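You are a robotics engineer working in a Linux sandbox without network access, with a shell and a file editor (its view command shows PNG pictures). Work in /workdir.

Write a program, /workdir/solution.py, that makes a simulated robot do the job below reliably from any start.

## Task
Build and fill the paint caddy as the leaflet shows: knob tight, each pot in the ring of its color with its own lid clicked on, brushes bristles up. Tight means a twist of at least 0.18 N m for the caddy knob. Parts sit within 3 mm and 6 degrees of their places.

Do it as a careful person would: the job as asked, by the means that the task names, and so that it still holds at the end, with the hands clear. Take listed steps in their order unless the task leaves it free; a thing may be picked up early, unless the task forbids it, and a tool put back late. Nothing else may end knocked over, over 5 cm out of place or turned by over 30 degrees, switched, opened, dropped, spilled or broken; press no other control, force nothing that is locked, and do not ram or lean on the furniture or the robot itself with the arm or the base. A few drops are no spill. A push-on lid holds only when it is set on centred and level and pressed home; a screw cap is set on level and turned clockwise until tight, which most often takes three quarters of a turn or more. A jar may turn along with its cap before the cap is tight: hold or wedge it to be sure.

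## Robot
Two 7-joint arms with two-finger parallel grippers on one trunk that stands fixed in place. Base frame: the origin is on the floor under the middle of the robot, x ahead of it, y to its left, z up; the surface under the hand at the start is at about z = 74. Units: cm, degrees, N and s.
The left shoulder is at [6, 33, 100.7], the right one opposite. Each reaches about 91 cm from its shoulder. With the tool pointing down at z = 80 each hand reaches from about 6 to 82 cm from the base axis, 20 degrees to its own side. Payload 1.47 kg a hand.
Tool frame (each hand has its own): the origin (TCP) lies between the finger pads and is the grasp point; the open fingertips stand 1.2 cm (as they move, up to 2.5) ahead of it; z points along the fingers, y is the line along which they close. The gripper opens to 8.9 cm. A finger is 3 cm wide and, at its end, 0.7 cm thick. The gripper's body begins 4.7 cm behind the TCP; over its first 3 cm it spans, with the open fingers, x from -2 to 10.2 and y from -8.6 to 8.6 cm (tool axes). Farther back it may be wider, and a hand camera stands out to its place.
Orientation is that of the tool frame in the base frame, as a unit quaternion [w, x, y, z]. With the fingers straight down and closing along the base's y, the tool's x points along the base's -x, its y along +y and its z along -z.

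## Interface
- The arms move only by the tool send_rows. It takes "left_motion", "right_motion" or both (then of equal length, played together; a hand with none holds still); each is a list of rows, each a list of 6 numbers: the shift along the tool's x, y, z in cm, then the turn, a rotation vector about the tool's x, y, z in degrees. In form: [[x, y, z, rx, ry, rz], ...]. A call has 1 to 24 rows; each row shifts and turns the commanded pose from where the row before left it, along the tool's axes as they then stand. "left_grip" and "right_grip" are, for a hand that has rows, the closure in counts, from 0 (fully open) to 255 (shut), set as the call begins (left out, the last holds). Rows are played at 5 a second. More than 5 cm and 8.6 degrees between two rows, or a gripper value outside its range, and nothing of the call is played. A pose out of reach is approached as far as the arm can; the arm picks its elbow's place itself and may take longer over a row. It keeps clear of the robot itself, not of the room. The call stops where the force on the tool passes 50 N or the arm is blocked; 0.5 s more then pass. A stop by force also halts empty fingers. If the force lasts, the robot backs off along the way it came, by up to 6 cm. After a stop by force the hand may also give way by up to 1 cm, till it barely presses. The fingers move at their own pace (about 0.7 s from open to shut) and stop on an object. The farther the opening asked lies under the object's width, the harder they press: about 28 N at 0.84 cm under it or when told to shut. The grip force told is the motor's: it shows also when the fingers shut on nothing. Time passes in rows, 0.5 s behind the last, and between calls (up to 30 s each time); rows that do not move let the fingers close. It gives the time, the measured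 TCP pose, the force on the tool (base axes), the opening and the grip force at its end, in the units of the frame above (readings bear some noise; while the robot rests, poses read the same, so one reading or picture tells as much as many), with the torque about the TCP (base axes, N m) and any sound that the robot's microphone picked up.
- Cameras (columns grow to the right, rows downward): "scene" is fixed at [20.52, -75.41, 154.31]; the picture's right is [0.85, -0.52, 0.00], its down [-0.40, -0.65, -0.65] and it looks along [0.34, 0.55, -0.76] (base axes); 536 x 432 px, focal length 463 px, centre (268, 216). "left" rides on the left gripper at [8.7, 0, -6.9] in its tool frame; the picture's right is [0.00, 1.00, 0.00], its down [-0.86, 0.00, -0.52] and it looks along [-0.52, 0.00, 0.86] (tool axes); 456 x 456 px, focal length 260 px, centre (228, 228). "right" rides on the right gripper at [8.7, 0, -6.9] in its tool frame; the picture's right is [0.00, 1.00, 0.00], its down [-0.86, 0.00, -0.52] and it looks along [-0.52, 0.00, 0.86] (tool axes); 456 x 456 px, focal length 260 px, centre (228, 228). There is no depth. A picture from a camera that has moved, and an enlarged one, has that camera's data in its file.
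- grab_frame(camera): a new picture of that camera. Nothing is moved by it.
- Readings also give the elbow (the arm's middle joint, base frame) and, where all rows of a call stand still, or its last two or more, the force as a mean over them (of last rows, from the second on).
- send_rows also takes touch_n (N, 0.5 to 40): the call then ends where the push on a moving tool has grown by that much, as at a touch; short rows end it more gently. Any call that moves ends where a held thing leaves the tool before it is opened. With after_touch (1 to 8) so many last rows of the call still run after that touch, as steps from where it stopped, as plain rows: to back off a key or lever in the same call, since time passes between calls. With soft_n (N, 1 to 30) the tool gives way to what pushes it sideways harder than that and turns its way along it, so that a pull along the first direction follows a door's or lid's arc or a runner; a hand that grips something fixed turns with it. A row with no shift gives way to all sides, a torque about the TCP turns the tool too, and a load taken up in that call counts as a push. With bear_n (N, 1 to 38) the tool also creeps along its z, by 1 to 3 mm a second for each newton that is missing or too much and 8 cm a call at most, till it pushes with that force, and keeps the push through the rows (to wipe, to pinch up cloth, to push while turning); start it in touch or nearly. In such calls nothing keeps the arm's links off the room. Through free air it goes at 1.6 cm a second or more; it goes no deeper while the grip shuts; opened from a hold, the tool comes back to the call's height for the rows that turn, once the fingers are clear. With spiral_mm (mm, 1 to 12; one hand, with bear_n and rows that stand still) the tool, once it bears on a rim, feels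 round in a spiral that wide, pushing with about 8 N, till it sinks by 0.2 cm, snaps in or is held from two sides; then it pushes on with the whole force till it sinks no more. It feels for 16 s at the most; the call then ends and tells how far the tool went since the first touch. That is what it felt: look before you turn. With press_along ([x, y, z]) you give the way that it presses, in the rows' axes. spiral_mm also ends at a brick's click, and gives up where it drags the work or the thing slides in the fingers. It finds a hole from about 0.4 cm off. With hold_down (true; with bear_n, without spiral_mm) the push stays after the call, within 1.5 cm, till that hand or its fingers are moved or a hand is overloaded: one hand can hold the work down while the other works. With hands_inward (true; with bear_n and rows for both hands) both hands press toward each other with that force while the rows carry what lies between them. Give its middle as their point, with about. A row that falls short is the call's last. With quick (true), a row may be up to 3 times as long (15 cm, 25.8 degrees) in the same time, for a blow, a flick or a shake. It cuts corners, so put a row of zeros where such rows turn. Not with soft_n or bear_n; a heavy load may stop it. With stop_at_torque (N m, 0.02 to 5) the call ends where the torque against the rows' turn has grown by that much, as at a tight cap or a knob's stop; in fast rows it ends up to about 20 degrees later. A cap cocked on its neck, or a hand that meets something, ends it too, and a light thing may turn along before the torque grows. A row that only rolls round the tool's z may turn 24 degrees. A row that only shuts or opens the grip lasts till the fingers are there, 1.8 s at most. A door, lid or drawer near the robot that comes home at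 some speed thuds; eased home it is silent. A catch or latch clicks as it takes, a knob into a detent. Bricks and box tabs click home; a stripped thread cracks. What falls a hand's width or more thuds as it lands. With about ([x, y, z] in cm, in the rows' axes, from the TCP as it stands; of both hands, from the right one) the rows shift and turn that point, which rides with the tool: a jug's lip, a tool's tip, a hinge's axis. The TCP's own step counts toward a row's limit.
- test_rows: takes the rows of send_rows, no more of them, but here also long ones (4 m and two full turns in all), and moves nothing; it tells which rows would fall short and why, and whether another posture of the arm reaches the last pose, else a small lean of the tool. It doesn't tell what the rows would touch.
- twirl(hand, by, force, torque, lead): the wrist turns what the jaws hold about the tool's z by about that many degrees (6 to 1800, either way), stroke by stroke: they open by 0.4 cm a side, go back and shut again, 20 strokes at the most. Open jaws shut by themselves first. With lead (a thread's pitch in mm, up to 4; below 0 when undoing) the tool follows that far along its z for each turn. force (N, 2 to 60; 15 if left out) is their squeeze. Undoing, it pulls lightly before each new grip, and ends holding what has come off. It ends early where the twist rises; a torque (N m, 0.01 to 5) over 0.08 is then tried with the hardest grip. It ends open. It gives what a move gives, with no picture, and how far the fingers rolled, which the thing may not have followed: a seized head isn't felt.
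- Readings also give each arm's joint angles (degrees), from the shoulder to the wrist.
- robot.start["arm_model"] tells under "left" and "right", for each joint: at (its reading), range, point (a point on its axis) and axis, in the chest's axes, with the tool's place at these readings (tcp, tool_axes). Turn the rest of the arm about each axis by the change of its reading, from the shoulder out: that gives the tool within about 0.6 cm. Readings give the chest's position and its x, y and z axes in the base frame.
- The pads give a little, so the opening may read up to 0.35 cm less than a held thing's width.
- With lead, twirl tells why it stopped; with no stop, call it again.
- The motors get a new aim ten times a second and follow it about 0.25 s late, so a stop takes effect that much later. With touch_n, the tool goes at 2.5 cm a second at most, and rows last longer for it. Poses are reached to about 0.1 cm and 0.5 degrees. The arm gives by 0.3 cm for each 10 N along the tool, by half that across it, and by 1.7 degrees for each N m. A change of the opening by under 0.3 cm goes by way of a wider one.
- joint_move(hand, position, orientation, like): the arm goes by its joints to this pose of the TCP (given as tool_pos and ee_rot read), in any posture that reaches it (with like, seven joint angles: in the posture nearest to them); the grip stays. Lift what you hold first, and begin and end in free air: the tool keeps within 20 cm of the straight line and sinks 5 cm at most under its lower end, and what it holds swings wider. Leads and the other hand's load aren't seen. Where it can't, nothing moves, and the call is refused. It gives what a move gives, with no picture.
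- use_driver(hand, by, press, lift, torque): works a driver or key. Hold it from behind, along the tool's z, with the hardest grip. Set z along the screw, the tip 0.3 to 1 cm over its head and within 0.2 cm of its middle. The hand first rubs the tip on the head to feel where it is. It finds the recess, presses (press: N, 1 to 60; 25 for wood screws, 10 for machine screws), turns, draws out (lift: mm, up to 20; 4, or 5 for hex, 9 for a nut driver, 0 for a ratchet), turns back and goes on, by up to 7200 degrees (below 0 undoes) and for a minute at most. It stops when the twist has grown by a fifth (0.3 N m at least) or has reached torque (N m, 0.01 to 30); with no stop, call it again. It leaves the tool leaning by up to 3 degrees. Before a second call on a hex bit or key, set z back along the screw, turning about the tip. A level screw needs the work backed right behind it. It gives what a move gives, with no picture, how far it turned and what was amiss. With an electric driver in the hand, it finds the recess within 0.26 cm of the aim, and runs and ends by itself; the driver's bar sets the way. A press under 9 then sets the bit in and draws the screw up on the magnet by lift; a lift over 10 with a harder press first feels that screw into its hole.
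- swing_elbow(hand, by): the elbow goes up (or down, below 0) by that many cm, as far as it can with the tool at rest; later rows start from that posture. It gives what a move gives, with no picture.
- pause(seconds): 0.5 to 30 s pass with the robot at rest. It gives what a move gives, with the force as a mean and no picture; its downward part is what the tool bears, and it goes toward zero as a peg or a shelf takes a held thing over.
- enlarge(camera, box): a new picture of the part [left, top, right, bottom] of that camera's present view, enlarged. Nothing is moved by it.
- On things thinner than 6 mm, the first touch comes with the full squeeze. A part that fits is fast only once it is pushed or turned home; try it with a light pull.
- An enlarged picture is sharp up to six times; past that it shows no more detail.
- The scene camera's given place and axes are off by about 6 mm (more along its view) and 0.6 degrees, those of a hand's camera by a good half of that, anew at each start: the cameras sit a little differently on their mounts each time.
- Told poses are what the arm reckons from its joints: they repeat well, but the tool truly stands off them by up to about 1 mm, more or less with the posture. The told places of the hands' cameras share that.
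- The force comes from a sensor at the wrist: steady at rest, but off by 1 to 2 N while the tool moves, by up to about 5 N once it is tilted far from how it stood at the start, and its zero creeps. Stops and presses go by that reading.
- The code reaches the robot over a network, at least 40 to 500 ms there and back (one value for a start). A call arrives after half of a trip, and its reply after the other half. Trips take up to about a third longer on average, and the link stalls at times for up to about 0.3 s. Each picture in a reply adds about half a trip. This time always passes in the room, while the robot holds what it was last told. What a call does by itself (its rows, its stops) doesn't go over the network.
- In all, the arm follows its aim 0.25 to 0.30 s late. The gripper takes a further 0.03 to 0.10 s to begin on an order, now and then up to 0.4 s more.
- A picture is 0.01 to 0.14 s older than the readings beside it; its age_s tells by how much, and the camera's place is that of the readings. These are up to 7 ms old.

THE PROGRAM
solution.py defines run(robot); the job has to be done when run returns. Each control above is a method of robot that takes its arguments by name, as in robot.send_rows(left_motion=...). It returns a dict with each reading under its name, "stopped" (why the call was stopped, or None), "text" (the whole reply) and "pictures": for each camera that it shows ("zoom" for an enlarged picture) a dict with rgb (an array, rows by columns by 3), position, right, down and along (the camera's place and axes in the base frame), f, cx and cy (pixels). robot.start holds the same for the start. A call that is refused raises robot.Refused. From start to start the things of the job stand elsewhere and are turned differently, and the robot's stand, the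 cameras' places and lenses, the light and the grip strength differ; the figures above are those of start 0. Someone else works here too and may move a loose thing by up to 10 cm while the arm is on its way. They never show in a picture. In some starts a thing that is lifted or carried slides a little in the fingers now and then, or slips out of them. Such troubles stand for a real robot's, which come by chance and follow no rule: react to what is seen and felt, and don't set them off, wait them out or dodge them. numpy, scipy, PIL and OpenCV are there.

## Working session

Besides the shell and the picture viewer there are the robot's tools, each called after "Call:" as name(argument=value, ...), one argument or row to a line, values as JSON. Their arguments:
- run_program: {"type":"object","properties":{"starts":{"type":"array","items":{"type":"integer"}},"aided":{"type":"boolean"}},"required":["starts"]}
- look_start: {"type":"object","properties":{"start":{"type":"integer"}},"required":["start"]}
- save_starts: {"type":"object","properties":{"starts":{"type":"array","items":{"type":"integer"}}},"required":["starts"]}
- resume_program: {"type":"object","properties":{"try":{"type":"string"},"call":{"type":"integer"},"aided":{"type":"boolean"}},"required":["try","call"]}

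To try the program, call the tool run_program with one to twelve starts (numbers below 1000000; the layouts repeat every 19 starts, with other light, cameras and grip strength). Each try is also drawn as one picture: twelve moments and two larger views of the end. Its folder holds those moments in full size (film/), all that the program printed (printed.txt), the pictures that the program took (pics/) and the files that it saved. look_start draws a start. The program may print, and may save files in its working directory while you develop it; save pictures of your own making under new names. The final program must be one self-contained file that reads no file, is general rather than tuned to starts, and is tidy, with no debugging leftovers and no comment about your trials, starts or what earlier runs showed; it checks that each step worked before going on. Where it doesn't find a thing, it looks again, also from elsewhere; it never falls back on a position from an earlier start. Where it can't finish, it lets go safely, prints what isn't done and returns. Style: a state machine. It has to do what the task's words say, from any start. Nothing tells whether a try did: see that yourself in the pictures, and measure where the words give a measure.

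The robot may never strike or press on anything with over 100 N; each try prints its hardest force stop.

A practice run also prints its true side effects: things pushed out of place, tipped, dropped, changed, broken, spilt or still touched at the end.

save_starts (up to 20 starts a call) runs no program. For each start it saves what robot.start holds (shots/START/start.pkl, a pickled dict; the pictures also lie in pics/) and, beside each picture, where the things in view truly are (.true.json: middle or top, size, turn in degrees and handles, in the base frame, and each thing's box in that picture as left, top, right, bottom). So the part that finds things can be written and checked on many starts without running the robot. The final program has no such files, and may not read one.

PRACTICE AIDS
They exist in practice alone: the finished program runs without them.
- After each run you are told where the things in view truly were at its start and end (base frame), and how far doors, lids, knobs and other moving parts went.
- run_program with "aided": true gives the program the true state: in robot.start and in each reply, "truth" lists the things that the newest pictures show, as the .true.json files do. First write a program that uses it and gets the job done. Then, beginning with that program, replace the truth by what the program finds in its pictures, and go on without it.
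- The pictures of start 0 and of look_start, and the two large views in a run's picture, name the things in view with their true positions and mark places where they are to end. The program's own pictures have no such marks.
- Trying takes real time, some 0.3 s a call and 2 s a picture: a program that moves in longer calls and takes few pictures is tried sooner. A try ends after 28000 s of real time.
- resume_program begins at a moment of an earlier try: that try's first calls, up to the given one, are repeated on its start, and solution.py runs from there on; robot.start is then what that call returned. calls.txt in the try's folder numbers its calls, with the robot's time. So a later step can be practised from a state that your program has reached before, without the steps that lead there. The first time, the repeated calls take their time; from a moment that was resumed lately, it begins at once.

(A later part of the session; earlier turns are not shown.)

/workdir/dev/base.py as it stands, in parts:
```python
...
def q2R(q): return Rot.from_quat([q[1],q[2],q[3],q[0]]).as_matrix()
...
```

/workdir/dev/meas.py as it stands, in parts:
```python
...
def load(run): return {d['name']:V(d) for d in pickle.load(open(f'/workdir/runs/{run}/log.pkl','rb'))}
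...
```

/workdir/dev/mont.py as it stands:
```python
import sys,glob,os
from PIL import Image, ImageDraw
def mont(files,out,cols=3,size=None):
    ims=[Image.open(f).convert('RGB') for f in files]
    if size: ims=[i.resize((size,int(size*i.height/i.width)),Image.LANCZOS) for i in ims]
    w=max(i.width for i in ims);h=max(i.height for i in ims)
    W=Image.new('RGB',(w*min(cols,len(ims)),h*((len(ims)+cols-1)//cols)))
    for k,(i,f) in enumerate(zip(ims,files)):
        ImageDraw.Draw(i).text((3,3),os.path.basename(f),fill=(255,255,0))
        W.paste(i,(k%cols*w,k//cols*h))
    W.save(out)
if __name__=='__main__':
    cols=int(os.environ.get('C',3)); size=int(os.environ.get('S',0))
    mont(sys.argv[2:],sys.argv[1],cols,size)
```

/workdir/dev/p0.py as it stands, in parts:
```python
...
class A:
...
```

View /tmp/a.png

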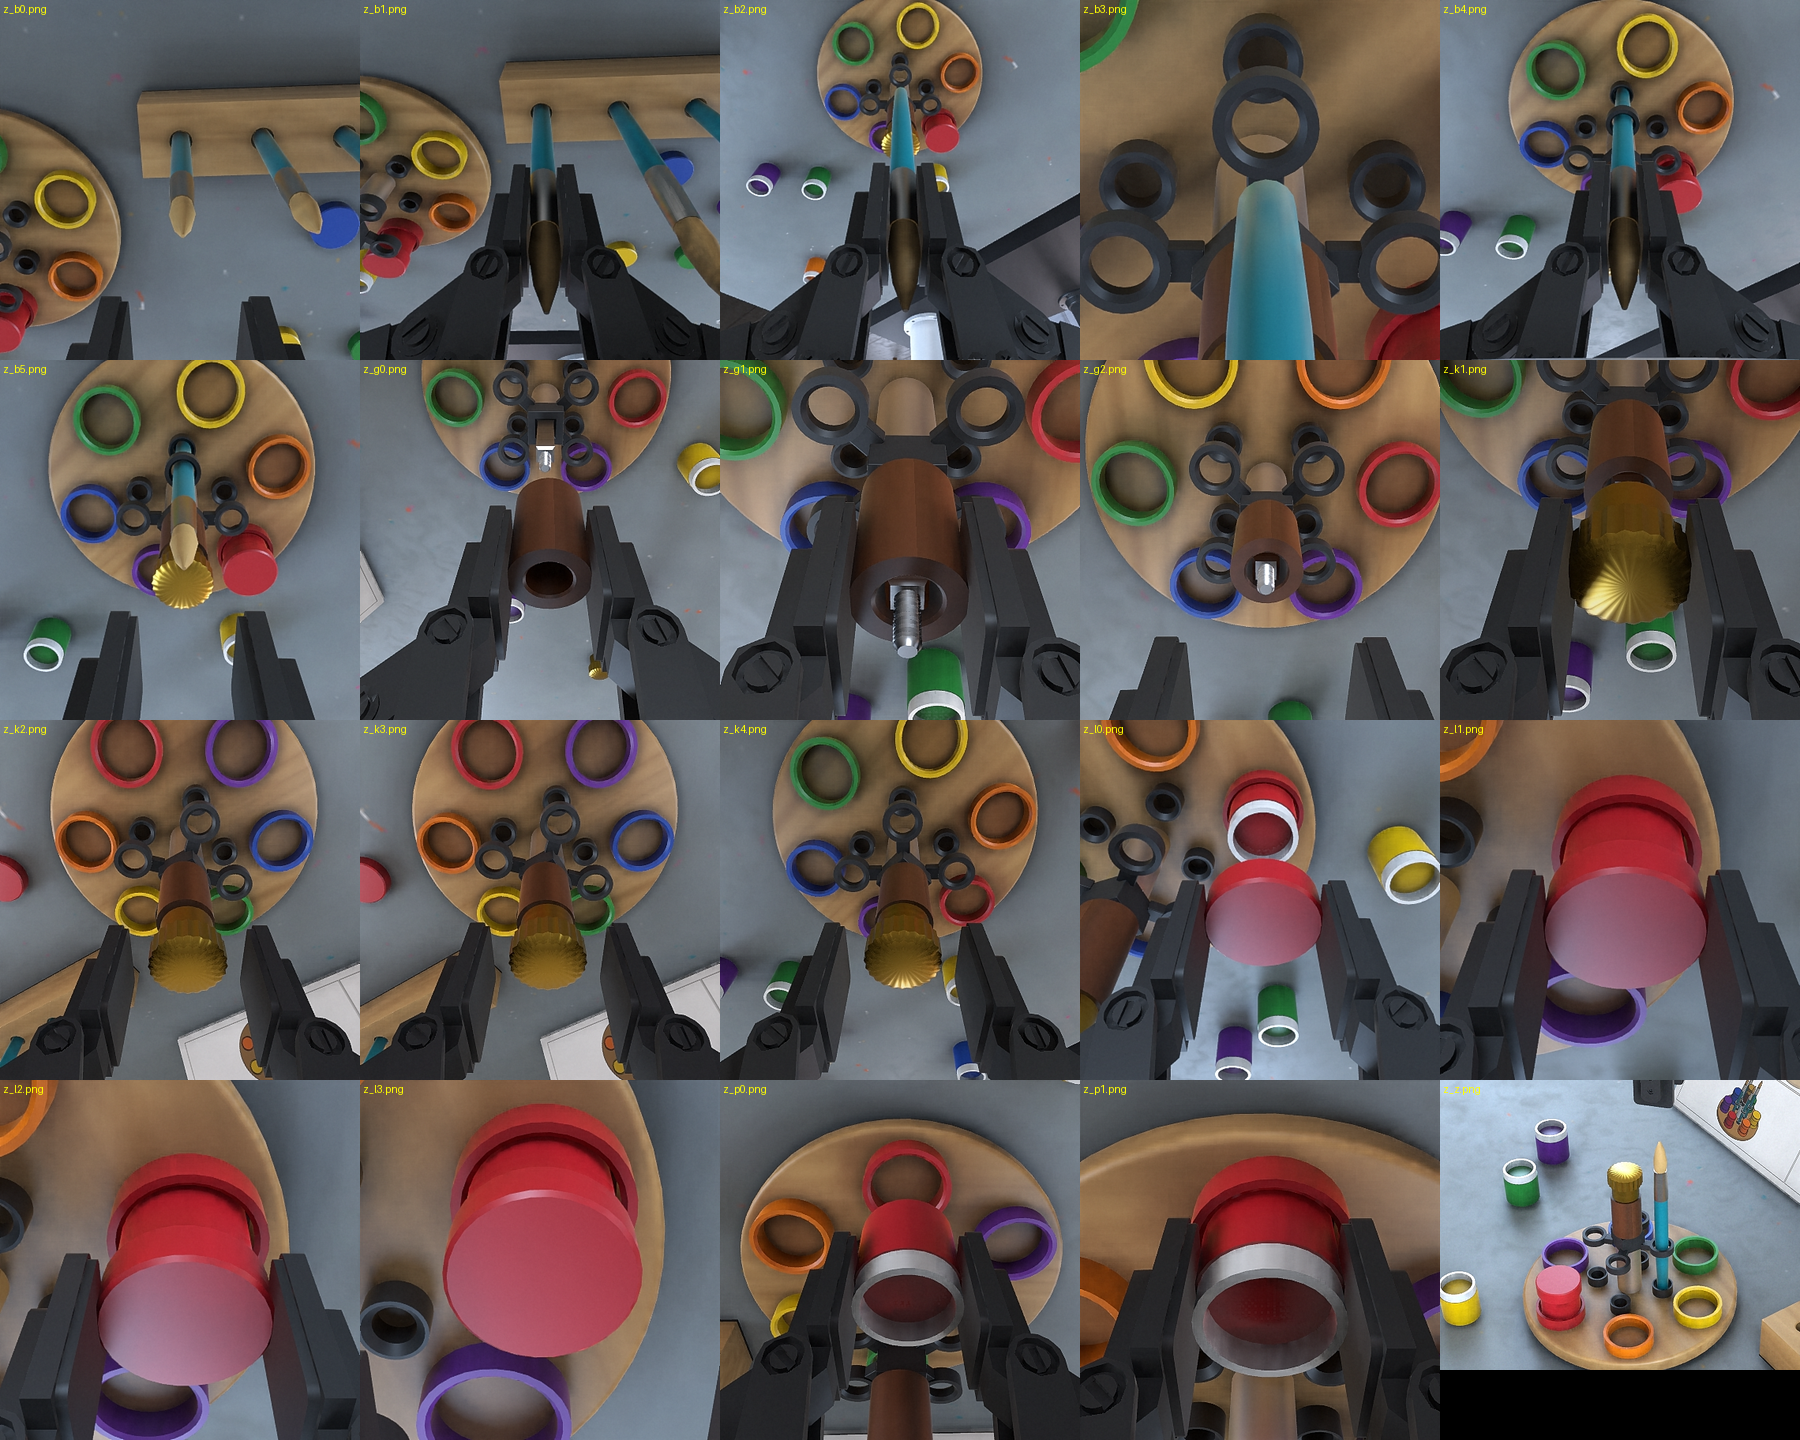

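View /tmp/b.png

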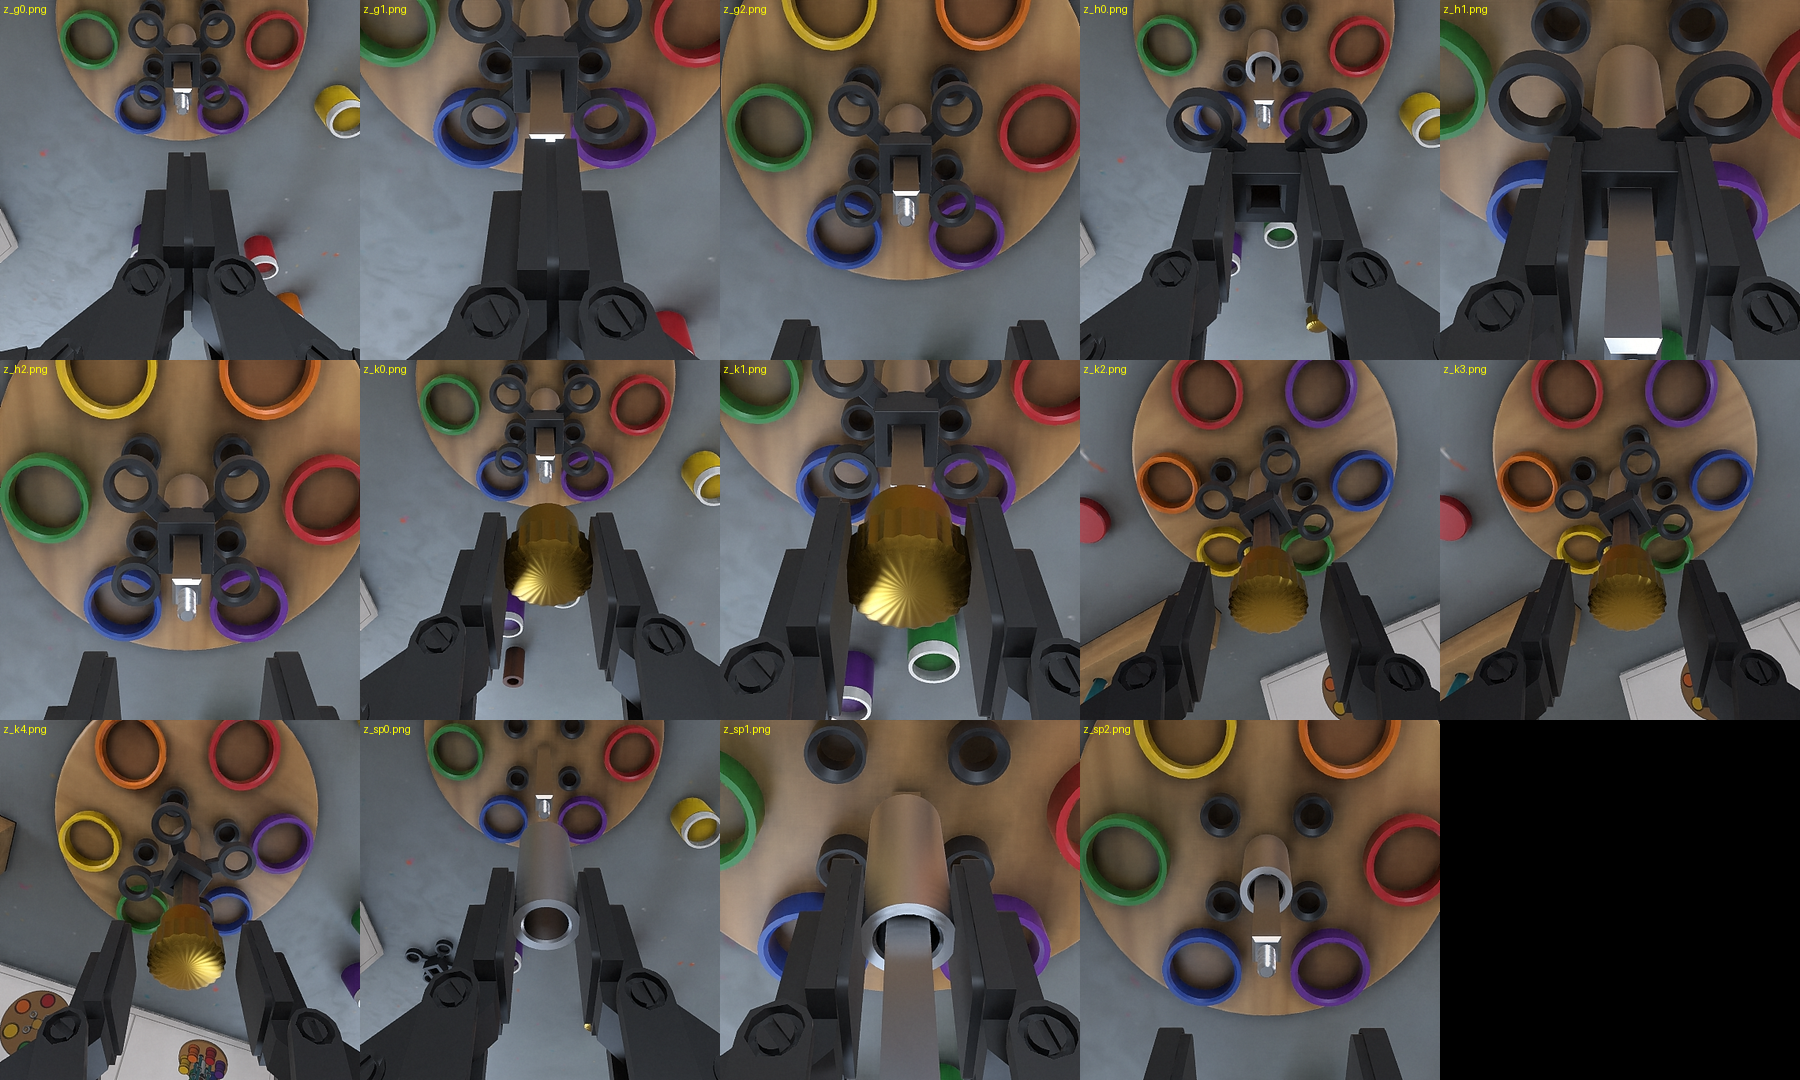

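View /tmp/c.png

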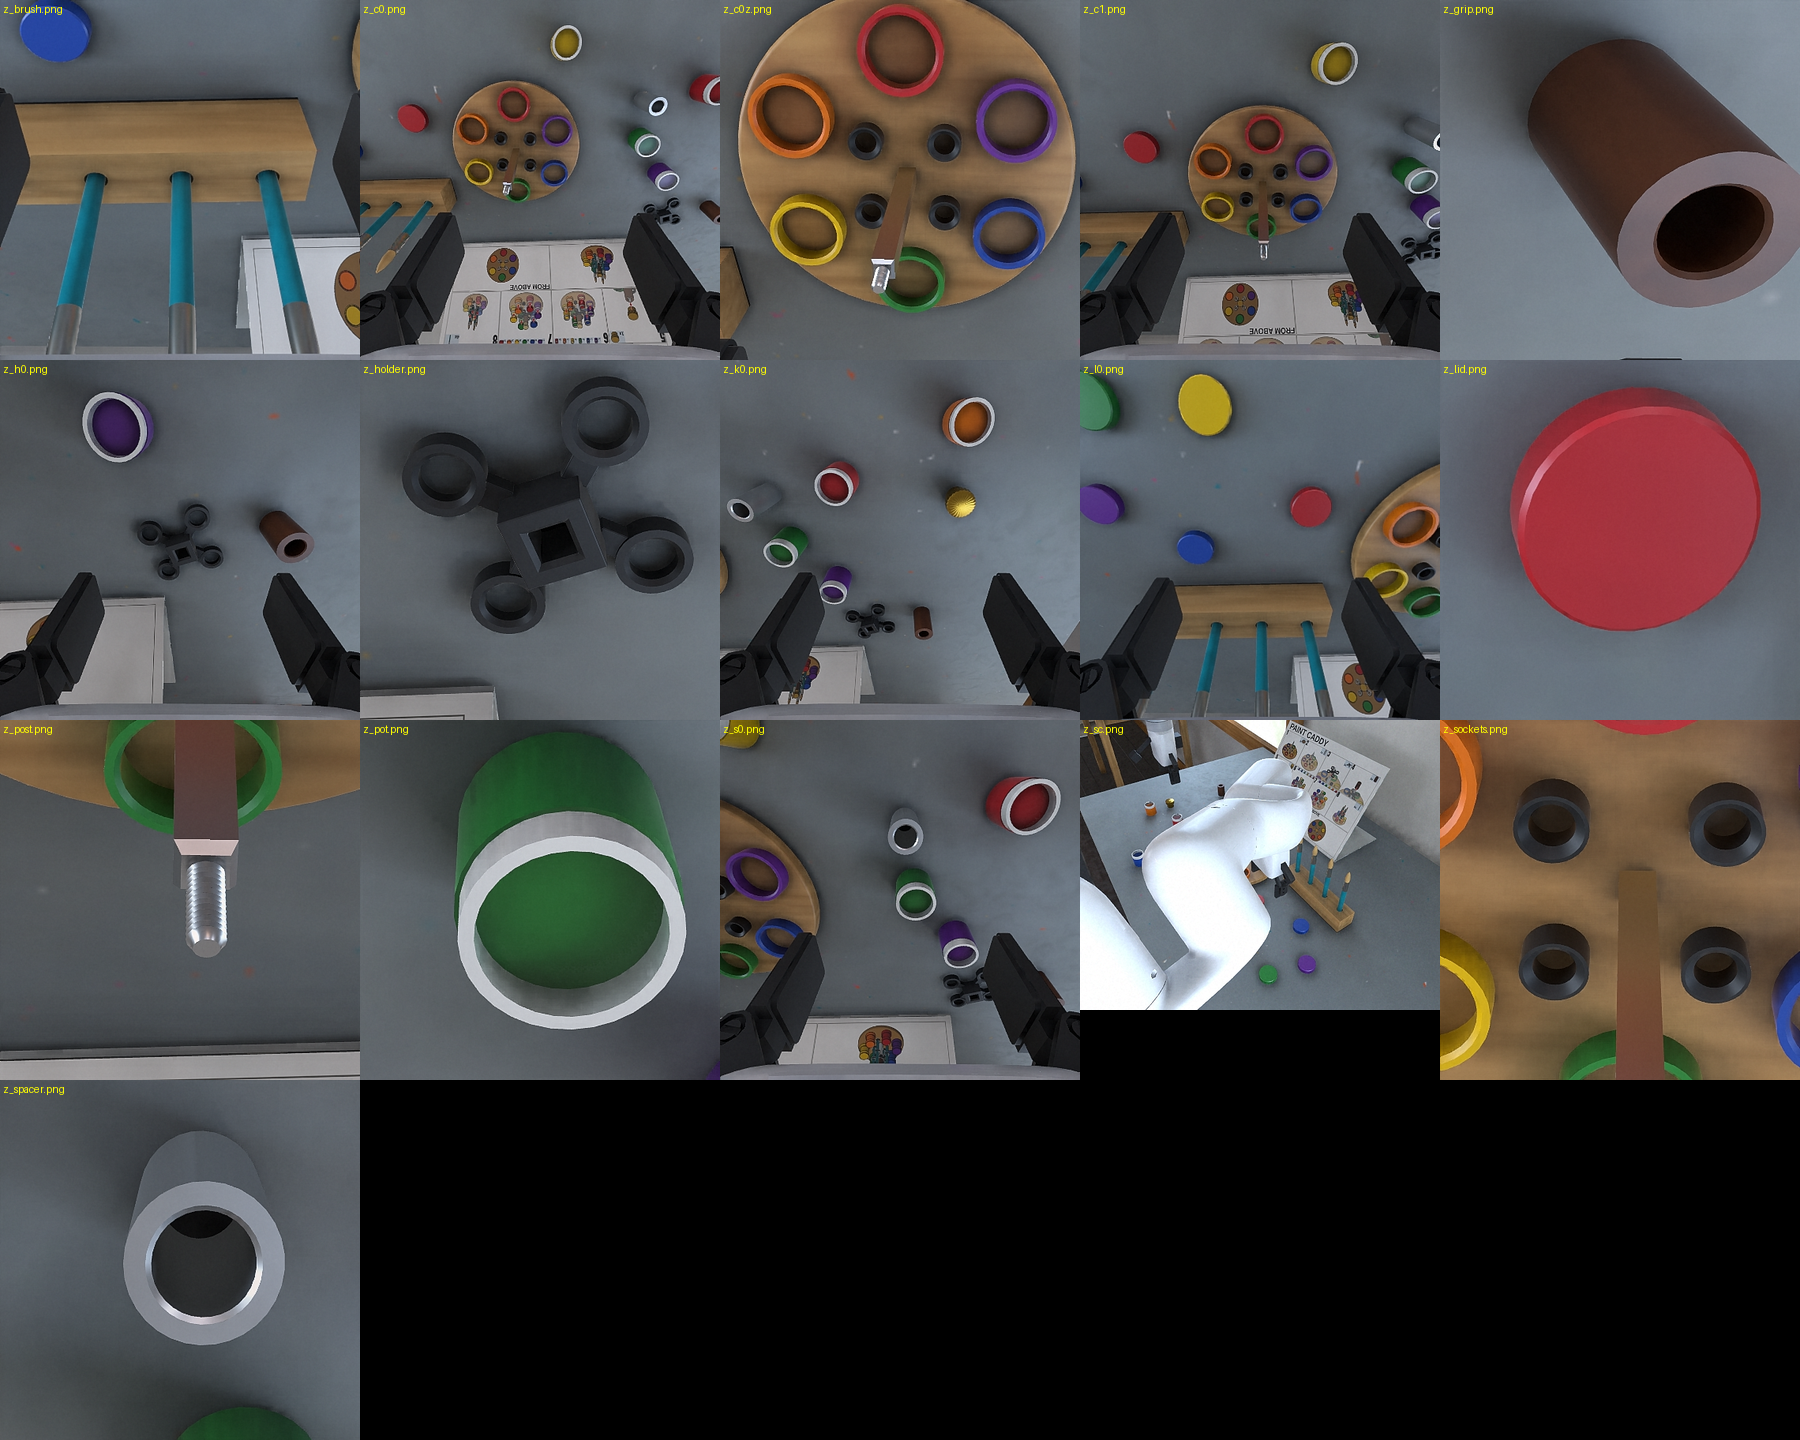

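```bash
cd /workdir && python3 - <<'E'
import pickle,json,numpy as np,glob
s=pickle.load(open('shots/0/start.pkl','rb'))
print(s.keys())
import pprint; pprint.pprint(s['arm_model'],width=200)
for i in range(19):
    T={}
    br=set()
    for f in glob.glob(f'shots/{i}/pics/*.true.json'):
        for t in json.load(open(f))['things']:
            if 'chubby' in t['name']: br.add(tuple(t['centre'][:2]))
            else: T[t['name']]=t
    b=T['caddy base']; c=np.array(b['centre'][:2])
    s=pickle.load(open(f'shots/{i}/start.pkl','rb'))
    print(i,c,b['yaw'],b['foot_top_z'],'dL %.1f dR %.1f'%(np.linalg.norm(c-[6,33]),np.linalg.norm(c-[6,-33])),sorted(br)[:1],sorted(br)[-1:],s['chest position'],s['pictures']['left']['f'],s['pictures']['right']['f'])
E
```

```text
dict_keys(['stopped', 'text', 'time_s', 'left_tool_pos', 'left_ee_rot', 'left_wrist_force', 'left_moment', 'left_opening', 'left_gripper_force', 'left_joint angles', 'left_elbow', 'right_tool_pos', 'right_ee_rot', 'right_wrist_force', 'right_moment', 'right_opening', 'right_gripper_force', 'right_joint angles', 'right_elbow', 'chest position', 'chest axes', 'pictures', 'arm_model'])
{'left': {'at': [39.26, -16.36, -14.71, 121.51, -4.26, 74.32, -153.66],
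          'axis': [[0.0, 0.0, -1.0], [0.6328, 0.7743, 0.0], [0.2181, -0.1783, -0.9595], [0.4234, 0.9031, -0.0715], [-0.8636, 0.4262, 0.2692], [0.4425, 0.8967, -0.0001], [-0.0009, 0.0005, 1.0]],
          'point': [[6.0, 33.0, 0.0], [6.0, 33.0, 0.0], [-0.39, 38.22, 28.11], [4.22, 36.17, 29.54], [35.92, 21.17, 27.77], [35.92, 21.17, 27.77], [42.75, 17.8, 18.07]],
          'range': [[-175.0, 175.0], [-116.0, 118.0], [-175.0, 175.0], [-3.0, 181.0], [-175.0, 175.0], [-95.0, 178.0], [-175.0, 175.0]],
          'slides': [False, False, False, False, False, False, False],
          'tcp': [42.76, 17.79, 3.09],
          'tool_axes': [[-1.0, -0.0012, -0.0009], [-0.0012, 1.0, -0.0005], [0.0009, -0.0005, -1.0]]},
 'right': {'at': [83.57, -18.52, -52.15, 123.39, -15.55, 68.88, -141.71],
           'axis': [[0.0, 0.0, 1.0], [-0.9937, 0.1119, 0.0], [-0.0355, -0.3156, 0.9482], [-0.526, 0.8127, 0.2508], [0.7291, 0.5827, -0.359], [-0.6241, 0.7813, 0.0006], [0.0006, 0.0013, -1.0]],
           'point': [[6.0, -33.0, 0.0], [6.0, -33.0, 0.0], [4.96, -42.25, 27.78], [9.42, -39.68, 28.81], [37.78, -19.67, 23.48], [37.78, -19.67, 23.48], [43.73, -14.92, 13.79]],
           'range': [[-175.0, 175.0], [-116.0, 118.0], [-175.0, 175.0], [-3.0, 181.0], [-175.0, 175.0], [-95.0, 178.0], [-175.0, 175.0]],
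           'slides': [False, False, False, False, False, False, False],
           'tcp': [43.74, -14.9, -1.19],
           'tool_axes': [[-1.0, -0.0057, -0.0006], [-0.0057, 1.0, 0.0013], [0.0006, 0.0013, -1.0]]}}
0 [60.5 -6.3] -77.0 [74.0, 88.0] dL 67.2 dR 60.7 [(67.8, -25.9)] [(69.0, -42.3)] [0.01, -0.01, 100.69] 259.8 259.8
1 [62. -2.] -90.0 [74.0, 88.0] dL 66.0 dR 64.0 [(64.3, -19.1)] [(66.4, -35.5)] [-0.0, 0.0, 100.7] 259.8 259.8
2 [ 62. -12.] -90.0 [74.0, 88.0] dL 71.8 dR 59.8 [(70.9, -30.2)] [(72.2, -46.6)] [0.01, -0.01, 100.72] 259.8 259.8
3 [ 61.4 -12.8] -85.0 [74.0, 88.0] dL 71.9 dR 59.0 [(70.1, -55.1)] [(71.8, -38.7)] [0.01, 0.01, 100.71] 259.8 259.8
4 [57.  3.] -90.0 [74.0, 88.0] dL 59.2 dR 62.4 [(64.7, -16.2)] [(66.0, -32.6)] [-0.02, -0.01, 100.71] 259.8 259.8
5 [62.2  0.8] 5.0 [74.0, 88.0] dL 64.8 dR 65.6 [(65.2, -18.1)] [(65.9, -34.6)] [-0.02, 0.03, 100.69] 259.8 259.8
6 [ 60.2 -11.1] -82.0 [74.0, 88.0] dL 69.9 dR 58.5 [(63.4, -43.9)] [(64.0, -27.4)] [-0.0, -0.0, 100.69] 259.8 259.8
7 [60.8  1.7] -87.0 [74.0, 88.0] dL 63.1 dR 64.9 [(63.3, -17.0)] [(63.6, -33.5)] [-0.0, 0.01, 100.68] 259.8 259.8
8 [62.  3.] -90.0 [74.0, 88.0] dL 63.5 dR 66.6 [(68.8, -19.7)] [(68.9, -25.2)] [-0.0, -0.01, 100.69] 259.8 259.8
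9 [57. -7.] -90.0 [74.0, 88.0] dL 64.8 dR 57.2 [(58.3, -25.3)] [(61.7, -41.5)] [-0.0, 0.01, 100.68] 259.8 259.8
10 [58.4 -7.9] -93.0 [74.0, 88.0] dL 66.5 dR 58.1 [(62.1, -25.6)] [(63.4, -42.1)] [0.03, 0.0, 100.7] 259.8 259.8
11 [61.6  0.9] -91.0 [74.0, 88.0] dL 64.2 dR 65.1 [(70.0, -36.3)] [(70.0, -19.7)] [0.01, 0.0, 100.7] 259.8 259.8
12 [56.9 -9.2] -91.0 [74.0, 88.0] dL 66.1 dR 56.2 [(65.6, -24.5)] [(66.1, -41.0)] [-0.0, -0.01, 100.69] 259.8 259.8
13 [ 55.3 -10.2] -89.0 [74.0, 88.0] dL 65.5 dR 54.3 [(66.0, -28.4)] [(66.4, -44.9)] [0.01, 0.0, 100.69] 259.8 259.8
14 [63.7 -3.1] 79.0 [74.0, 88.0] dL 68.1 dR 65.0 [(66.9, -40.7)] [(69.9, -24.4)] [-0.0, -0.01, 100.69] 259.8 259.8
15 [67.3 -6.7] -89.0 [74.0, 88.0] dL 73.0 dR 66.7 [(70.3, -24.4)] [(74.8, -40.3)] [-0.02, 0.01, 100.7] 259.8 259.8
16 [57.3  4. ] -93.0 [74.0, 88.0] dL 58.9 dR 63.3 [(61.2, -32.3)] [(61.7, -15.8)] [-0.01, -0.01, 100.69] 259.8 259.8
17 [ 66.3 -11.3] 0.0 [74.0, 88.0] dL 74.8 dR 64.1 [(66.7, -35.5)] [(68.9, -51.8)] [0.0, -0.0, 100.7] 259.8 259.8
18 [59.1  2.5] -91.0 [74.0, 88.0] dL 61.2 dR 63.9 [(59.0, -31.5)] [(63.8, -15.7)] [-0.0, 0.01, 100.69] 259.8 259.8
```

```bash
cd /workdir && C=3 S=600 python3 dev/mont.py /tmp/a.png runs/006_start12/z_gf0.png runs/006_start12/z_gf110.png runs/006_start12/z_gf200.png runs/006_start12/z_gs0.png runs/006_start12/z_gs1.png runs/005_start12/z_full.png; C=4 python3 dev/mont.py /tmp/b.png runs/005_start12/z_own*.png; cat dev/e4.py
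```

```text
def run(robot):
    b=B(robot)
    b.move('left',[40,40,105],ori(0))
    P=np.array([57,-12,100.]);R=ori(120)
    b.jmove('right',P,R,like=[20,0,0,110,0,70,60])
    cmd=P.copy()
    def rep(tag,r):
        b.upd(r);p,Rm=b.pose('right')
        print(tag,'err',np.round(p-cmd,2),np.round(np.degrees(Rot.from_matrix(Rm@R.T).as_rotvec()),2),r['right_joint angles'],r['time_s'],r['right_wrist_force'])
    def step(d,n=1,z=0,**kw):
        nonlocal cmd
        d=np.array(d,float); cmd=cmd+d
        rep(str(d),robot.send_rows(right_motion=[[*map(float,R.T@d/n),0,0,0]]*n+[[0]*6]*z,**kw))
    rep('p',robot.pause(seconds=1))
    for i in range(5): step([.05,0,0])
    for i in range(5): step([-.05,0,0])
    for i in range(4): step([0,.1,0])
    for i in range(4): step([0,-.1,0])
    step([0,0,-3]); rep('p',robot.pause(seconds=1))
    step([0,0,-3],3); rep('p',robot.pause(seconds=1))
    step([0,0,6],2); rep('p',robot.pause(seconds=1))
    step([0,0,-3],6); rep('p',robot.pause(seconds=1))
    step([0,0,-3],2,touch_n=3); rep('p',robot.pause(seconds=1))
    step([5,-10,6],3); rep('p',robot.pause(seconds=1))
    step([-5,10,0],3); rep('p',robot.pause(seconds=1))
    step([0,0,-2],2,2); rep('p',robot.pause(seconds=1))
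    step([-15,-10,0],5,2); rep('p',robot.pause(seconds=1))
    step([15,10,0],5,2); rep('p',robot.pause(seconds=1))
    for i in range(4): step([0,0,-1])
    r=robot.test_rows(right_motion=[[0,0,0,0,0,100]]);print(r)
    r=robot.test_rows(right_motion=[[0,60,0,0,0,0]]);print(r)
    r=robot.test_rows(right_motion=[[0,0,0,0,0,-170]]);print(r)
    r=robot.test_rows(right_motion=[[0,0,0,0,0,170]]);print(r)
```

View /tmp/a.png

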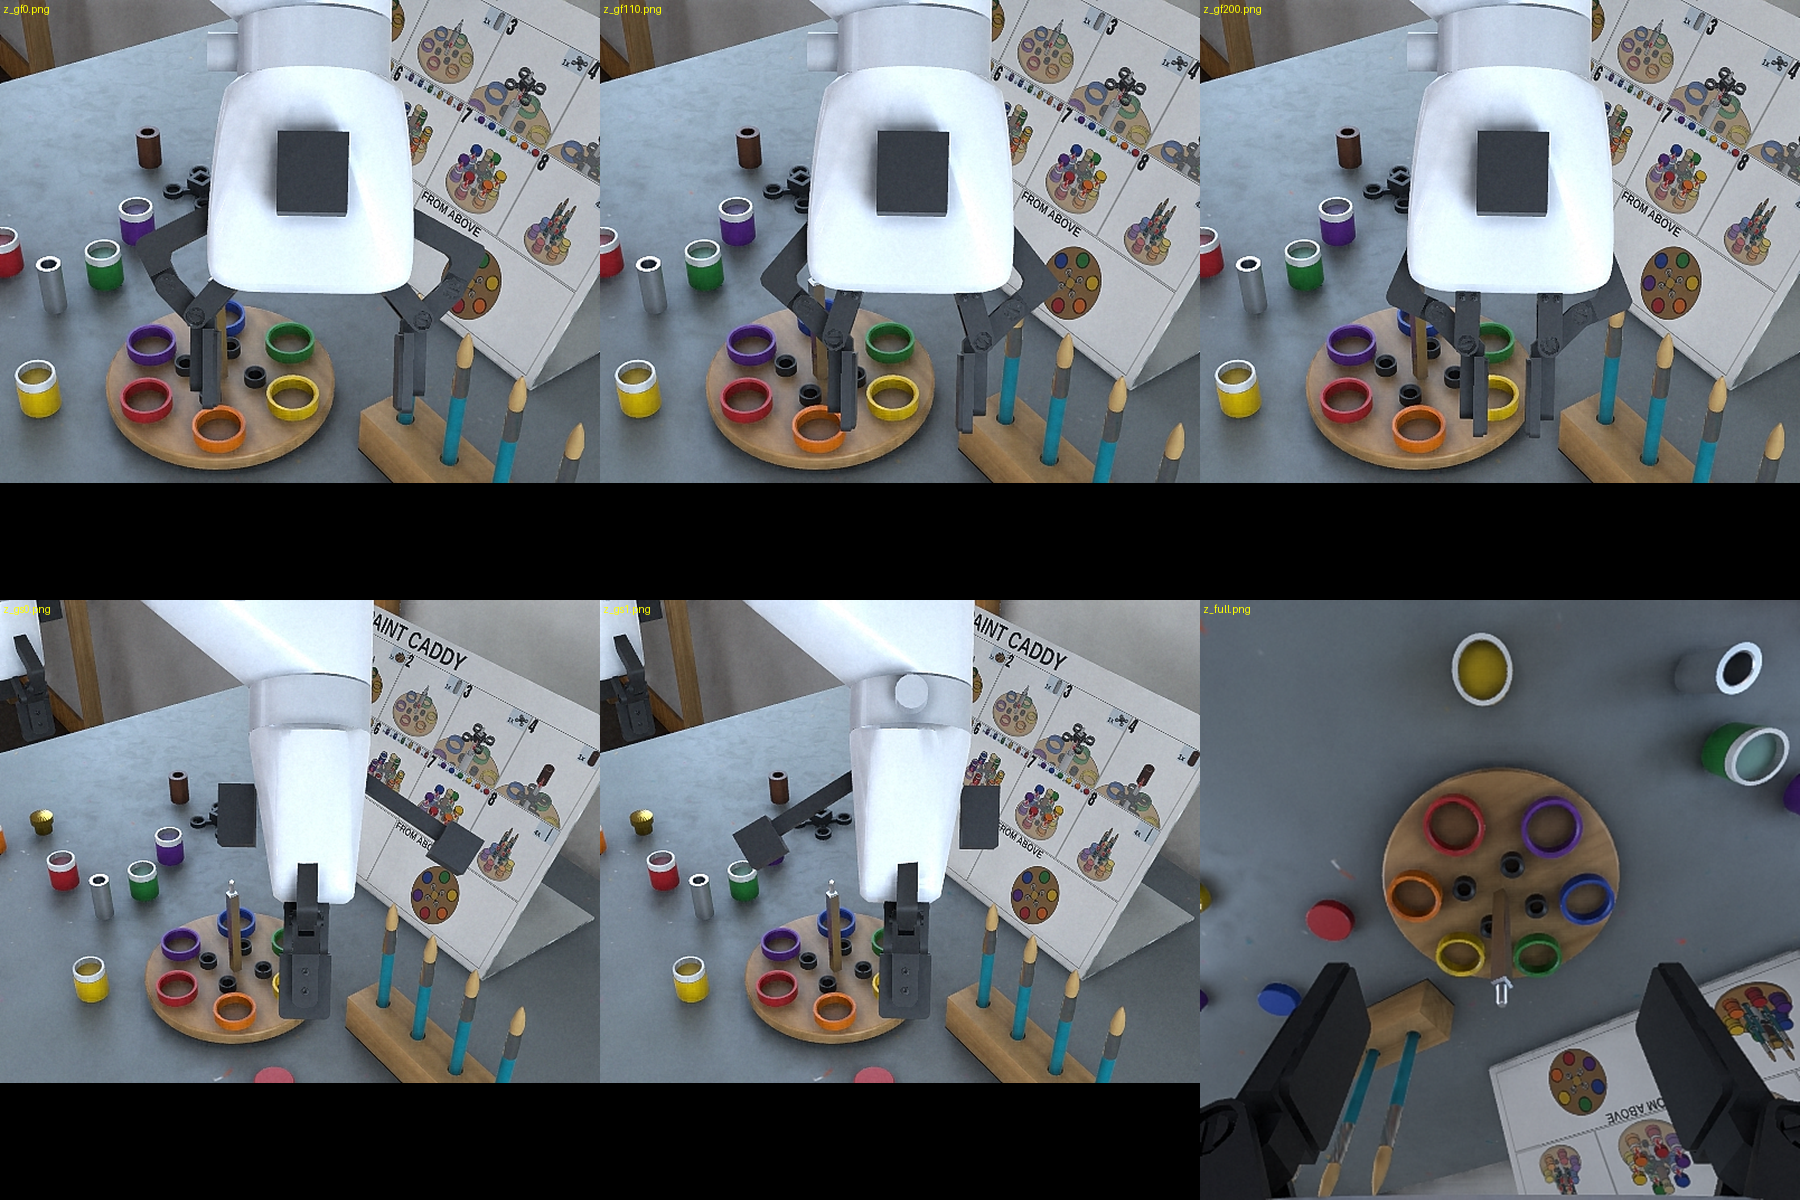

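View /tmp/b.png

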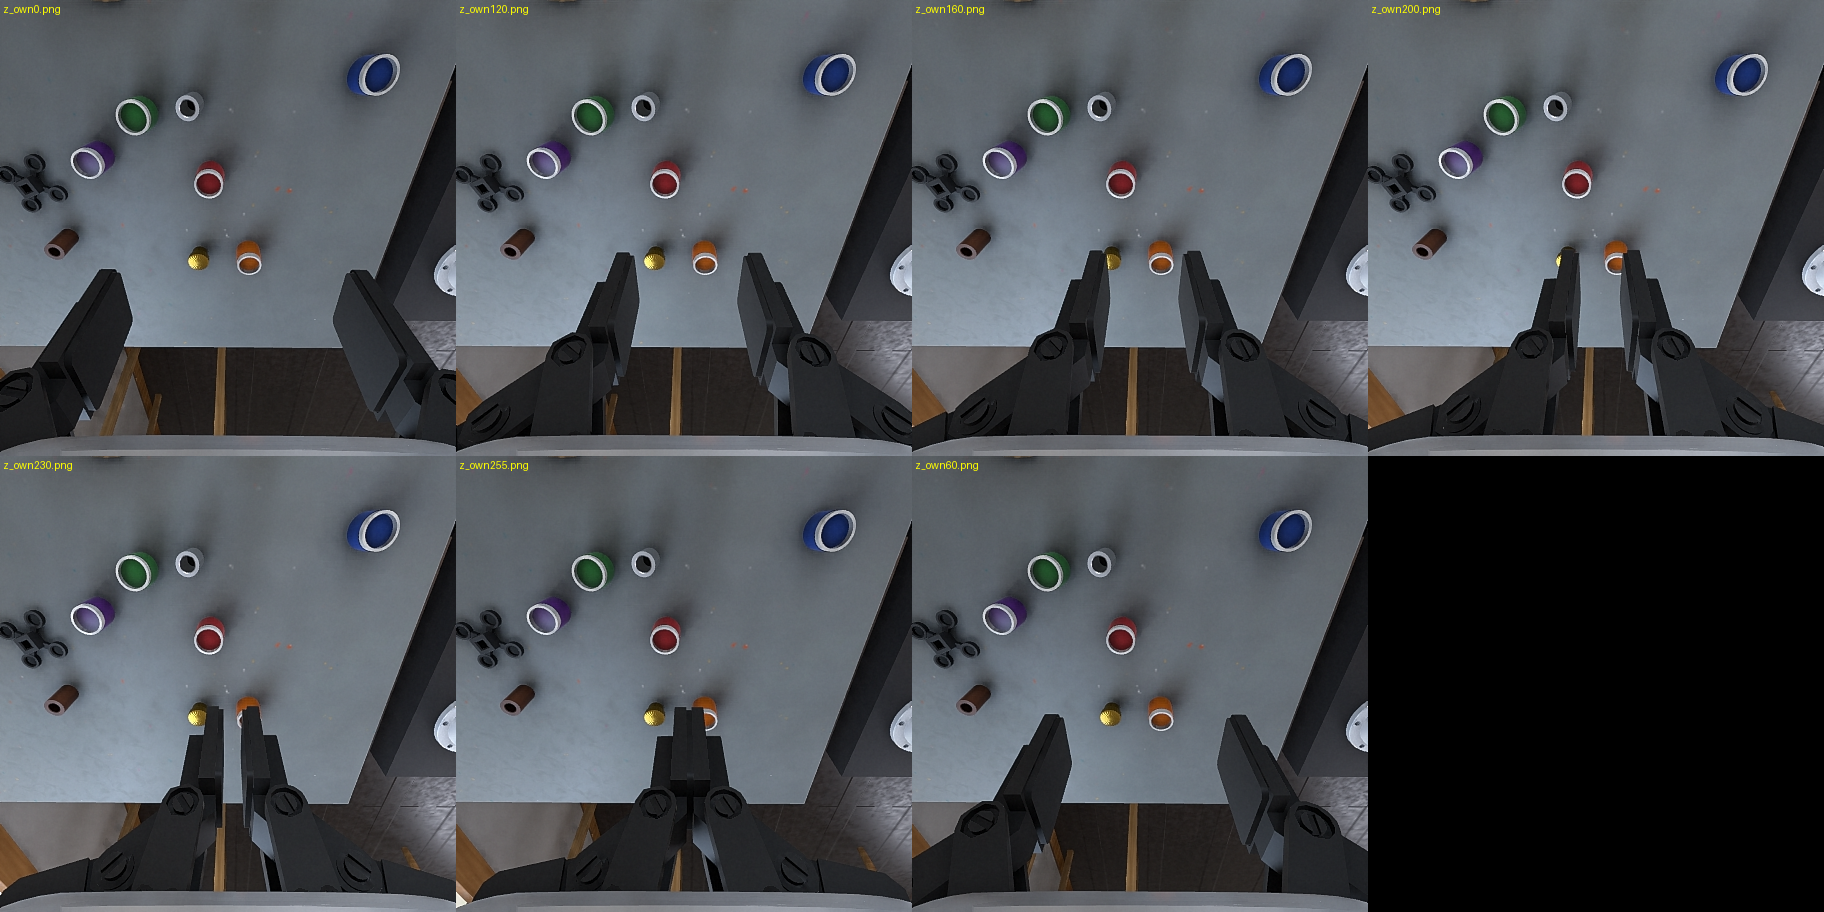

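```bash
cd /workdir && df -h . | tail -1; cat runs/009_start12/pics/*.json | head -c 1200; ls runs/009_start12/pics | head; head -20 runs/009_start12/calls.txt; python3 - <<'E'
import sys; sys.path.insert(0,'dev')
from meas import *
al=np.array([-0.5179,0,0.8554]); dn=np.array([-0.8554,0,-0.5179])
M=np.array([[0,1,0],dn,al]).T
u,_,vt=np.linalg.svd(M); M=u@vt
for run in ['005_start12','009_start12']:
  for n,v in load(run).items():
    h=v.d['cam']
    if h=='scene' or n.startswith(('own','post','sock')): continue
    st=v.d['st']; p=np.array(st[h+'_tool_pos']); R=q2R(st[h+'_ee_rot'])
    Rp=v.A@M.T; pp=v.pos-Rp@[8.7,0,-6.9]
    print(run[:3],n,h,p,np.round(pp-p,3),np.round(np.degrees(Rot.from_matrix(Rp@R.T).as_rotvec()),2),'tool',np.round(R.T@(pp-p),3))
print({k:v for k,v in v.d.items() if k not in('rgb','st')})
E
```

```text
/dev/vda        252G  1.7G   80G   2% /
{"position": [36.0, 11.68, 108.77], "right": [-0.0019, 1.0, -0.0016], "down": [0.8568, 0.0025, 0.5157], "along": [0.5157, -0.0004, -0.8568], "f": 259.8, "cx": 228.0, "cy": 228.0, "age_s": 0.026}{"position": [35.26, -26.98, 116.59], "right": [-0.0019, 1.0, -0.0003], "down": [0.8578, 0.0018, 0.5142], "along": [0.5142, 0.0007, -0.8578], "f": 259.8, "cx": 228.0, "cy": 228.0, "age_s": 0.049}{"position": [22.11, -73.79, 143.26], "right": [0.8407, -0.5415, 0.0], "down": [-0.376, -0.5838, -0.7196], "along": [0.3896, 0.605, -0.6944], "f": 495.1, "cx": 268.0, "cy": 216.0, "age_s": 0.085}{"position": [22.11, -73.79, 143.26], "right": [0.8407, -0.5415, 0.0], "down": [-0.376, -0.5838, -0.7196], "along": [0.3896, 0.605, -0.6944], "f": 495.1, "cx": 268.0, "cy": 216.0, "age_s": 0.083}{"position": [56.4, -17.82, 102.88], "right": [-0.9998, 0.018, -0.004], "down": [0.0134, 0.8579, 0.5136], "along": [0.0126, 0.5135, -0.858], "f":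 418.6, "cx": 232.0, "cy": 149.0, "age_s": 0.019}{"position": [56.54, -17.7, 94.21], "right": [-0.9998, 0.017, -0.0037], "down": [0.0126, 0.8579, 0.5136], "along": [0.012, 0.5134, -0.858], "f": 592.4, "cx": 228.0, "cy": 123.1, "age_s": 0.025}{"position": [56.46, -17.8, 102.27000_left.json
000_left.png
000_right.json
000_right.png
000_scene.json
000_scene.png
031_scene.json
031_scene.png
039_zoom.json
039_zoom.png
1 3.2 s joint_move
2 6.3 s joint_move
3 8.0 s send_rows
4 16.5 s send_rows
5 17.6 s send_rows
6 19.2 s send_rows
7 21.1 s send_rows
8 22.1 s send_rows
9 27.2 s send_rows
10 28.3 s send_rows
11 29.7 s send_rows
12 32.2 s send_rows
13 40.1 s send_rows
14 41.4 s send_rows
15 43.1 s send_rows
16 45.6 s send_rows
17 46.6 s send_rows
18 51.2 s send_rows
19 52.3 s send_rows
20 53.5 s send_rows
005 base0 right [50.04 -9.18 94.84] [ 0.118 -0.007 -0.02 ] [-0.04  0.15  0.05] tool [-0.118 -0.007  0.02 ]
005 base1 right [57.98 -9.25 98.53] [ 0.073 -0.005 -0.046] [-0.15  0.21  0.01] tool [-0.085 -0.005  0.014]
005 base2 right [ 53.46 -15.19  94.79] [ 0.084  0.05  -0.021] [-0.11  0.15  0.07] tool [-0.086 -0.048  0.021]
005 base3 right [53.43 -3.2  94.8 ] [ 0.102 -0.02  -0.019] [-0.06  0.07  0.14] tool [-0.069  0.078  0.018]
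005 base4 right [58.62 -6.21 95.68] [ 0.089 -0.027 -0.011] [-0.03  0.1   0.11] tool [0.019 0.091 0.015]
005 base5 right [53.49 -9.86 95.65] [ 0.05   0.005 -0.006] [-0.07  0.03  0.01] tool [0.04  0.003 0.03 ]
005 base6 right [58.11 -2.4  94.76] [ 0.077 -0.012  0.037] [-0.06  0.08  0.06] tool [ 0.001  0.078 -0.037]
005 base7 right [50.94 -5.79 94.76] [ 0.113 -0.007 -0.025] [-0.01  0.24  0.05] tool [-0.101  0.05   0.026]
005 full right [50.94 -5.79 94.76] [ 0.112 -0.006 -0.027] [-0.01  0.25  0.05] tool [-0.1    0.05   0.027]
005 side0 right [ 44.08 -17.    83.95] [ 0.069  0.032 -0.033] [-0.11  0.11  0.1 ] tool [-0.03  -0.007  0.077]
005 sideb right [ 44.08 -17.    83.95] [ 0.066  0.044 -0.035] [-0.07  0.09  0.12] tool [-0.032  0.005  0.081]
005 sidepost right [ 44.08 -17.    83.95] [ 0.066  0.044 -0.043] [-0.06  0.08  0.13] tool [-0.027  0.005  0.086]
005 sidesock right [ 44.08 -17.    83.95] [ 0.067  0.044 -0.044] [-0.06  0.09  0.12] tool [-0.026  0.005  0.087]
005 sidelid right [ 44.08 -17.    83.95] [ 0.077  0.033 -0.045] [-0.07  0.09  0.12] tool [-0.028 -0.01   0.09 ]
005 side1 right [ 49.99 -33.07  86.06] [ 0.099  0.069 -0.008] [-0.07  0.08  0.06] tool [-0.064  0.069  0.076]
005 sidebr right [ 49.99 -33.07  86.06] [ 0.089  0.094 -0.021] [-0.1   0.09  0.08] tool [-0.048  0.094  0.078]
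005 sidebrtop right [ 49.99 -33.07  86.06] [ 0.089  0.095 -0.032] [-0.11  0.1   0.09] tool [-0.04   0.095  0.086]
005 sidebrbot right [ 49.99 -33.07  86.06] [ 0.089  0.095 -0.032] [-0.1   0.1   0.08] tool [-0.04   0.094  0.086]
005 grip0 right [ 45.02 -23.03 107.53] [ 0.1    0.018 -0.005] [-0.18  0.04 -0.07] tool [-0.04  -0.094  0.005]
005 grip60 right [ 45.02 -23.04 107.54] [ 0.101  0.018 -0.015] [-0.17  0.19  0.02] tool [-0.04  -0.095  0.016]
005 grip120 right [ 45.02 -23.04 107.53] [ 0.101  0.018 -0.005] [-0.19  0.03  0.01] tool [-0.041 -0.094  0.005]
005 grip160 right [ 45.02 -23.04 107.54] [ 0.101  0.018 -0.015] [-0.19  0.03  0.01] tool [-0.04  -0.095  0.015]
005 grip200 right [ 45.02 -23.04 107.54] [ 0.102  0.018 -0.015] [-0.19  0.03  0.01] tool [-0.04  -0.095  0.015]
005 grip230 right [ 45.02 -23.04 107.53] [ 0.101  0.018 -0.005] [-0.19  0.03  0.01] tool [-0.041 -0.095  0.005]
005 grip255 right [ 45.02 -23.04 107.54] [ 0.101  0.018 -0.015] [-0.19  0.03  0.01] tool [-0.04  -0.094  0.015]
005 gripside right [ 45.02 -23.04 107.54] [ 0.101  0.018 -0.015] [-0.19  0.03  0.01] tool [-0.04  -0.095  0.015]
009 g0 left [56.76 -9.23 95.84] [-0.177  0.073  0.097] [-0.13  0.1   0.1 ] tool [-0.07   0.177 -0.098]
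009 g1 left [56.9  -9.16 87.24] [-0.187  0.123  0.026] [-0.13  0.11 -0.  ] tool [-0.12   0.189 -0.028]
009 g2 left [56.79 -9.23 95.22] [-0.148  0.092  0.104] [-0.06  0.01 -0.04] tool [-0.089  0.149 -0.105]
009 k1 left [56.89 -9.16 91.15] [-0.176 -0.015  0.464] [-0.28 -0.03  0.01] tool [ 0.016  0.176 -0.464]
009 k2 left [56.85 -9.11 91.17] [-0.134  0.087  0.094] [-0.04  0.12  0.09] tool [ 0.159  0.006 -0.095]
009 k3 left [56.87 -9.07 90.99] [-0.157  0.074  0.104] [-0.08  0.22  0.06] tool [ 0.172 -0.019 -0.105]
009 k4 left [56.9  -9.12 90.91] [-0.164  0.064  0.08 ] [-0.16 -0.    0.  ] tool [-0.156  0.078 -0.082]
009 p0 left [49.57 -9.04 85.09] [-0.157  0.096 -0.03 ] [-0.04  0.24 -0.05] tool [0.156 0.099 0.03 ]
009 p1 left [49.63 -9.03 79.91] [-0.176  0.086  0.072] [-0.07  0.12 -0.02] tool [ 0.175  0.09  -0.071]
009 l0 right [49.63 -9.04 87.05] [ 0.065  0.024 -0.048] [-0.15  0.18 -0.02] tool [-0.044 -0.053  0.049]
009 l1 right [49.63 -9.01 81.7 ] [ 0.083  0.036 -0.041] [-0.08  0.16  0.01] tool [-0.062 -0.065  0.041]
009 l2 right [49.68 -8.88 81.4 ] [ 0.096  0.021 -0.014] [-0.08  0.04  0.07] tool [-0.052 -0.083  0.015]
009 l3 right [49.68 -9.07 86.01] [ 0.044  0.105 -0.003] [-0.21  0.16  0.11] tool [-0.113 -0.005  0.004]
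009 b0 right [ 65.61 -24.46 100.05] [ 0.042 -0.004  0.028] [-0.13 -0.01 -0.1 ] tool [ 0.042  0.004 -0.028]
009 b1 right [ 65.52 -24.52  88.94] [ 0.09  -0.008 -0.03 ] [-0.09  0.    0.02] tool [0.09  0.007 0.03 ]
009 b2 right [ 59.11 -11.45 100.07] [ 0.024  0.021 -0.063] [-0.1   0.08  0.03] tool [ 0.001 -0.032  0.063]
009 b3 right [ 59.11 -11.45 100.07] [ 0.033  0.04  -0.043] [-0.09  0.07  0.04] tool [-0.006 -0.052  0.043]
009 b4 right [ 59.15 -11.49  90.13] [ 0.052  0.017 -0.004] [-0.18  0.08 -0.  ] tool [ 0.023 -0.049  0.004]
009 b5 right [ 59.1  -11.56 100.01] [0.046 0.041 0.076] [-0.03 -0.01  0.01] tool [ 0.002 -0.061 -0.076]
{'position': array([ 22.11, -73.79, 143.26]), 'right': array([ 0.8407, -0.5415,  0.    ]), 'down': array([-0.376 , -0.5838, -0.7196]), 'along': array([ 0.3896,  0.605 , -0.6944]), 'f': 1561.1, 'cx': 365.8, 'cy': 340.6, 'age_s': 0.06, 'name': 'z', 'cam': 'scene'}
```

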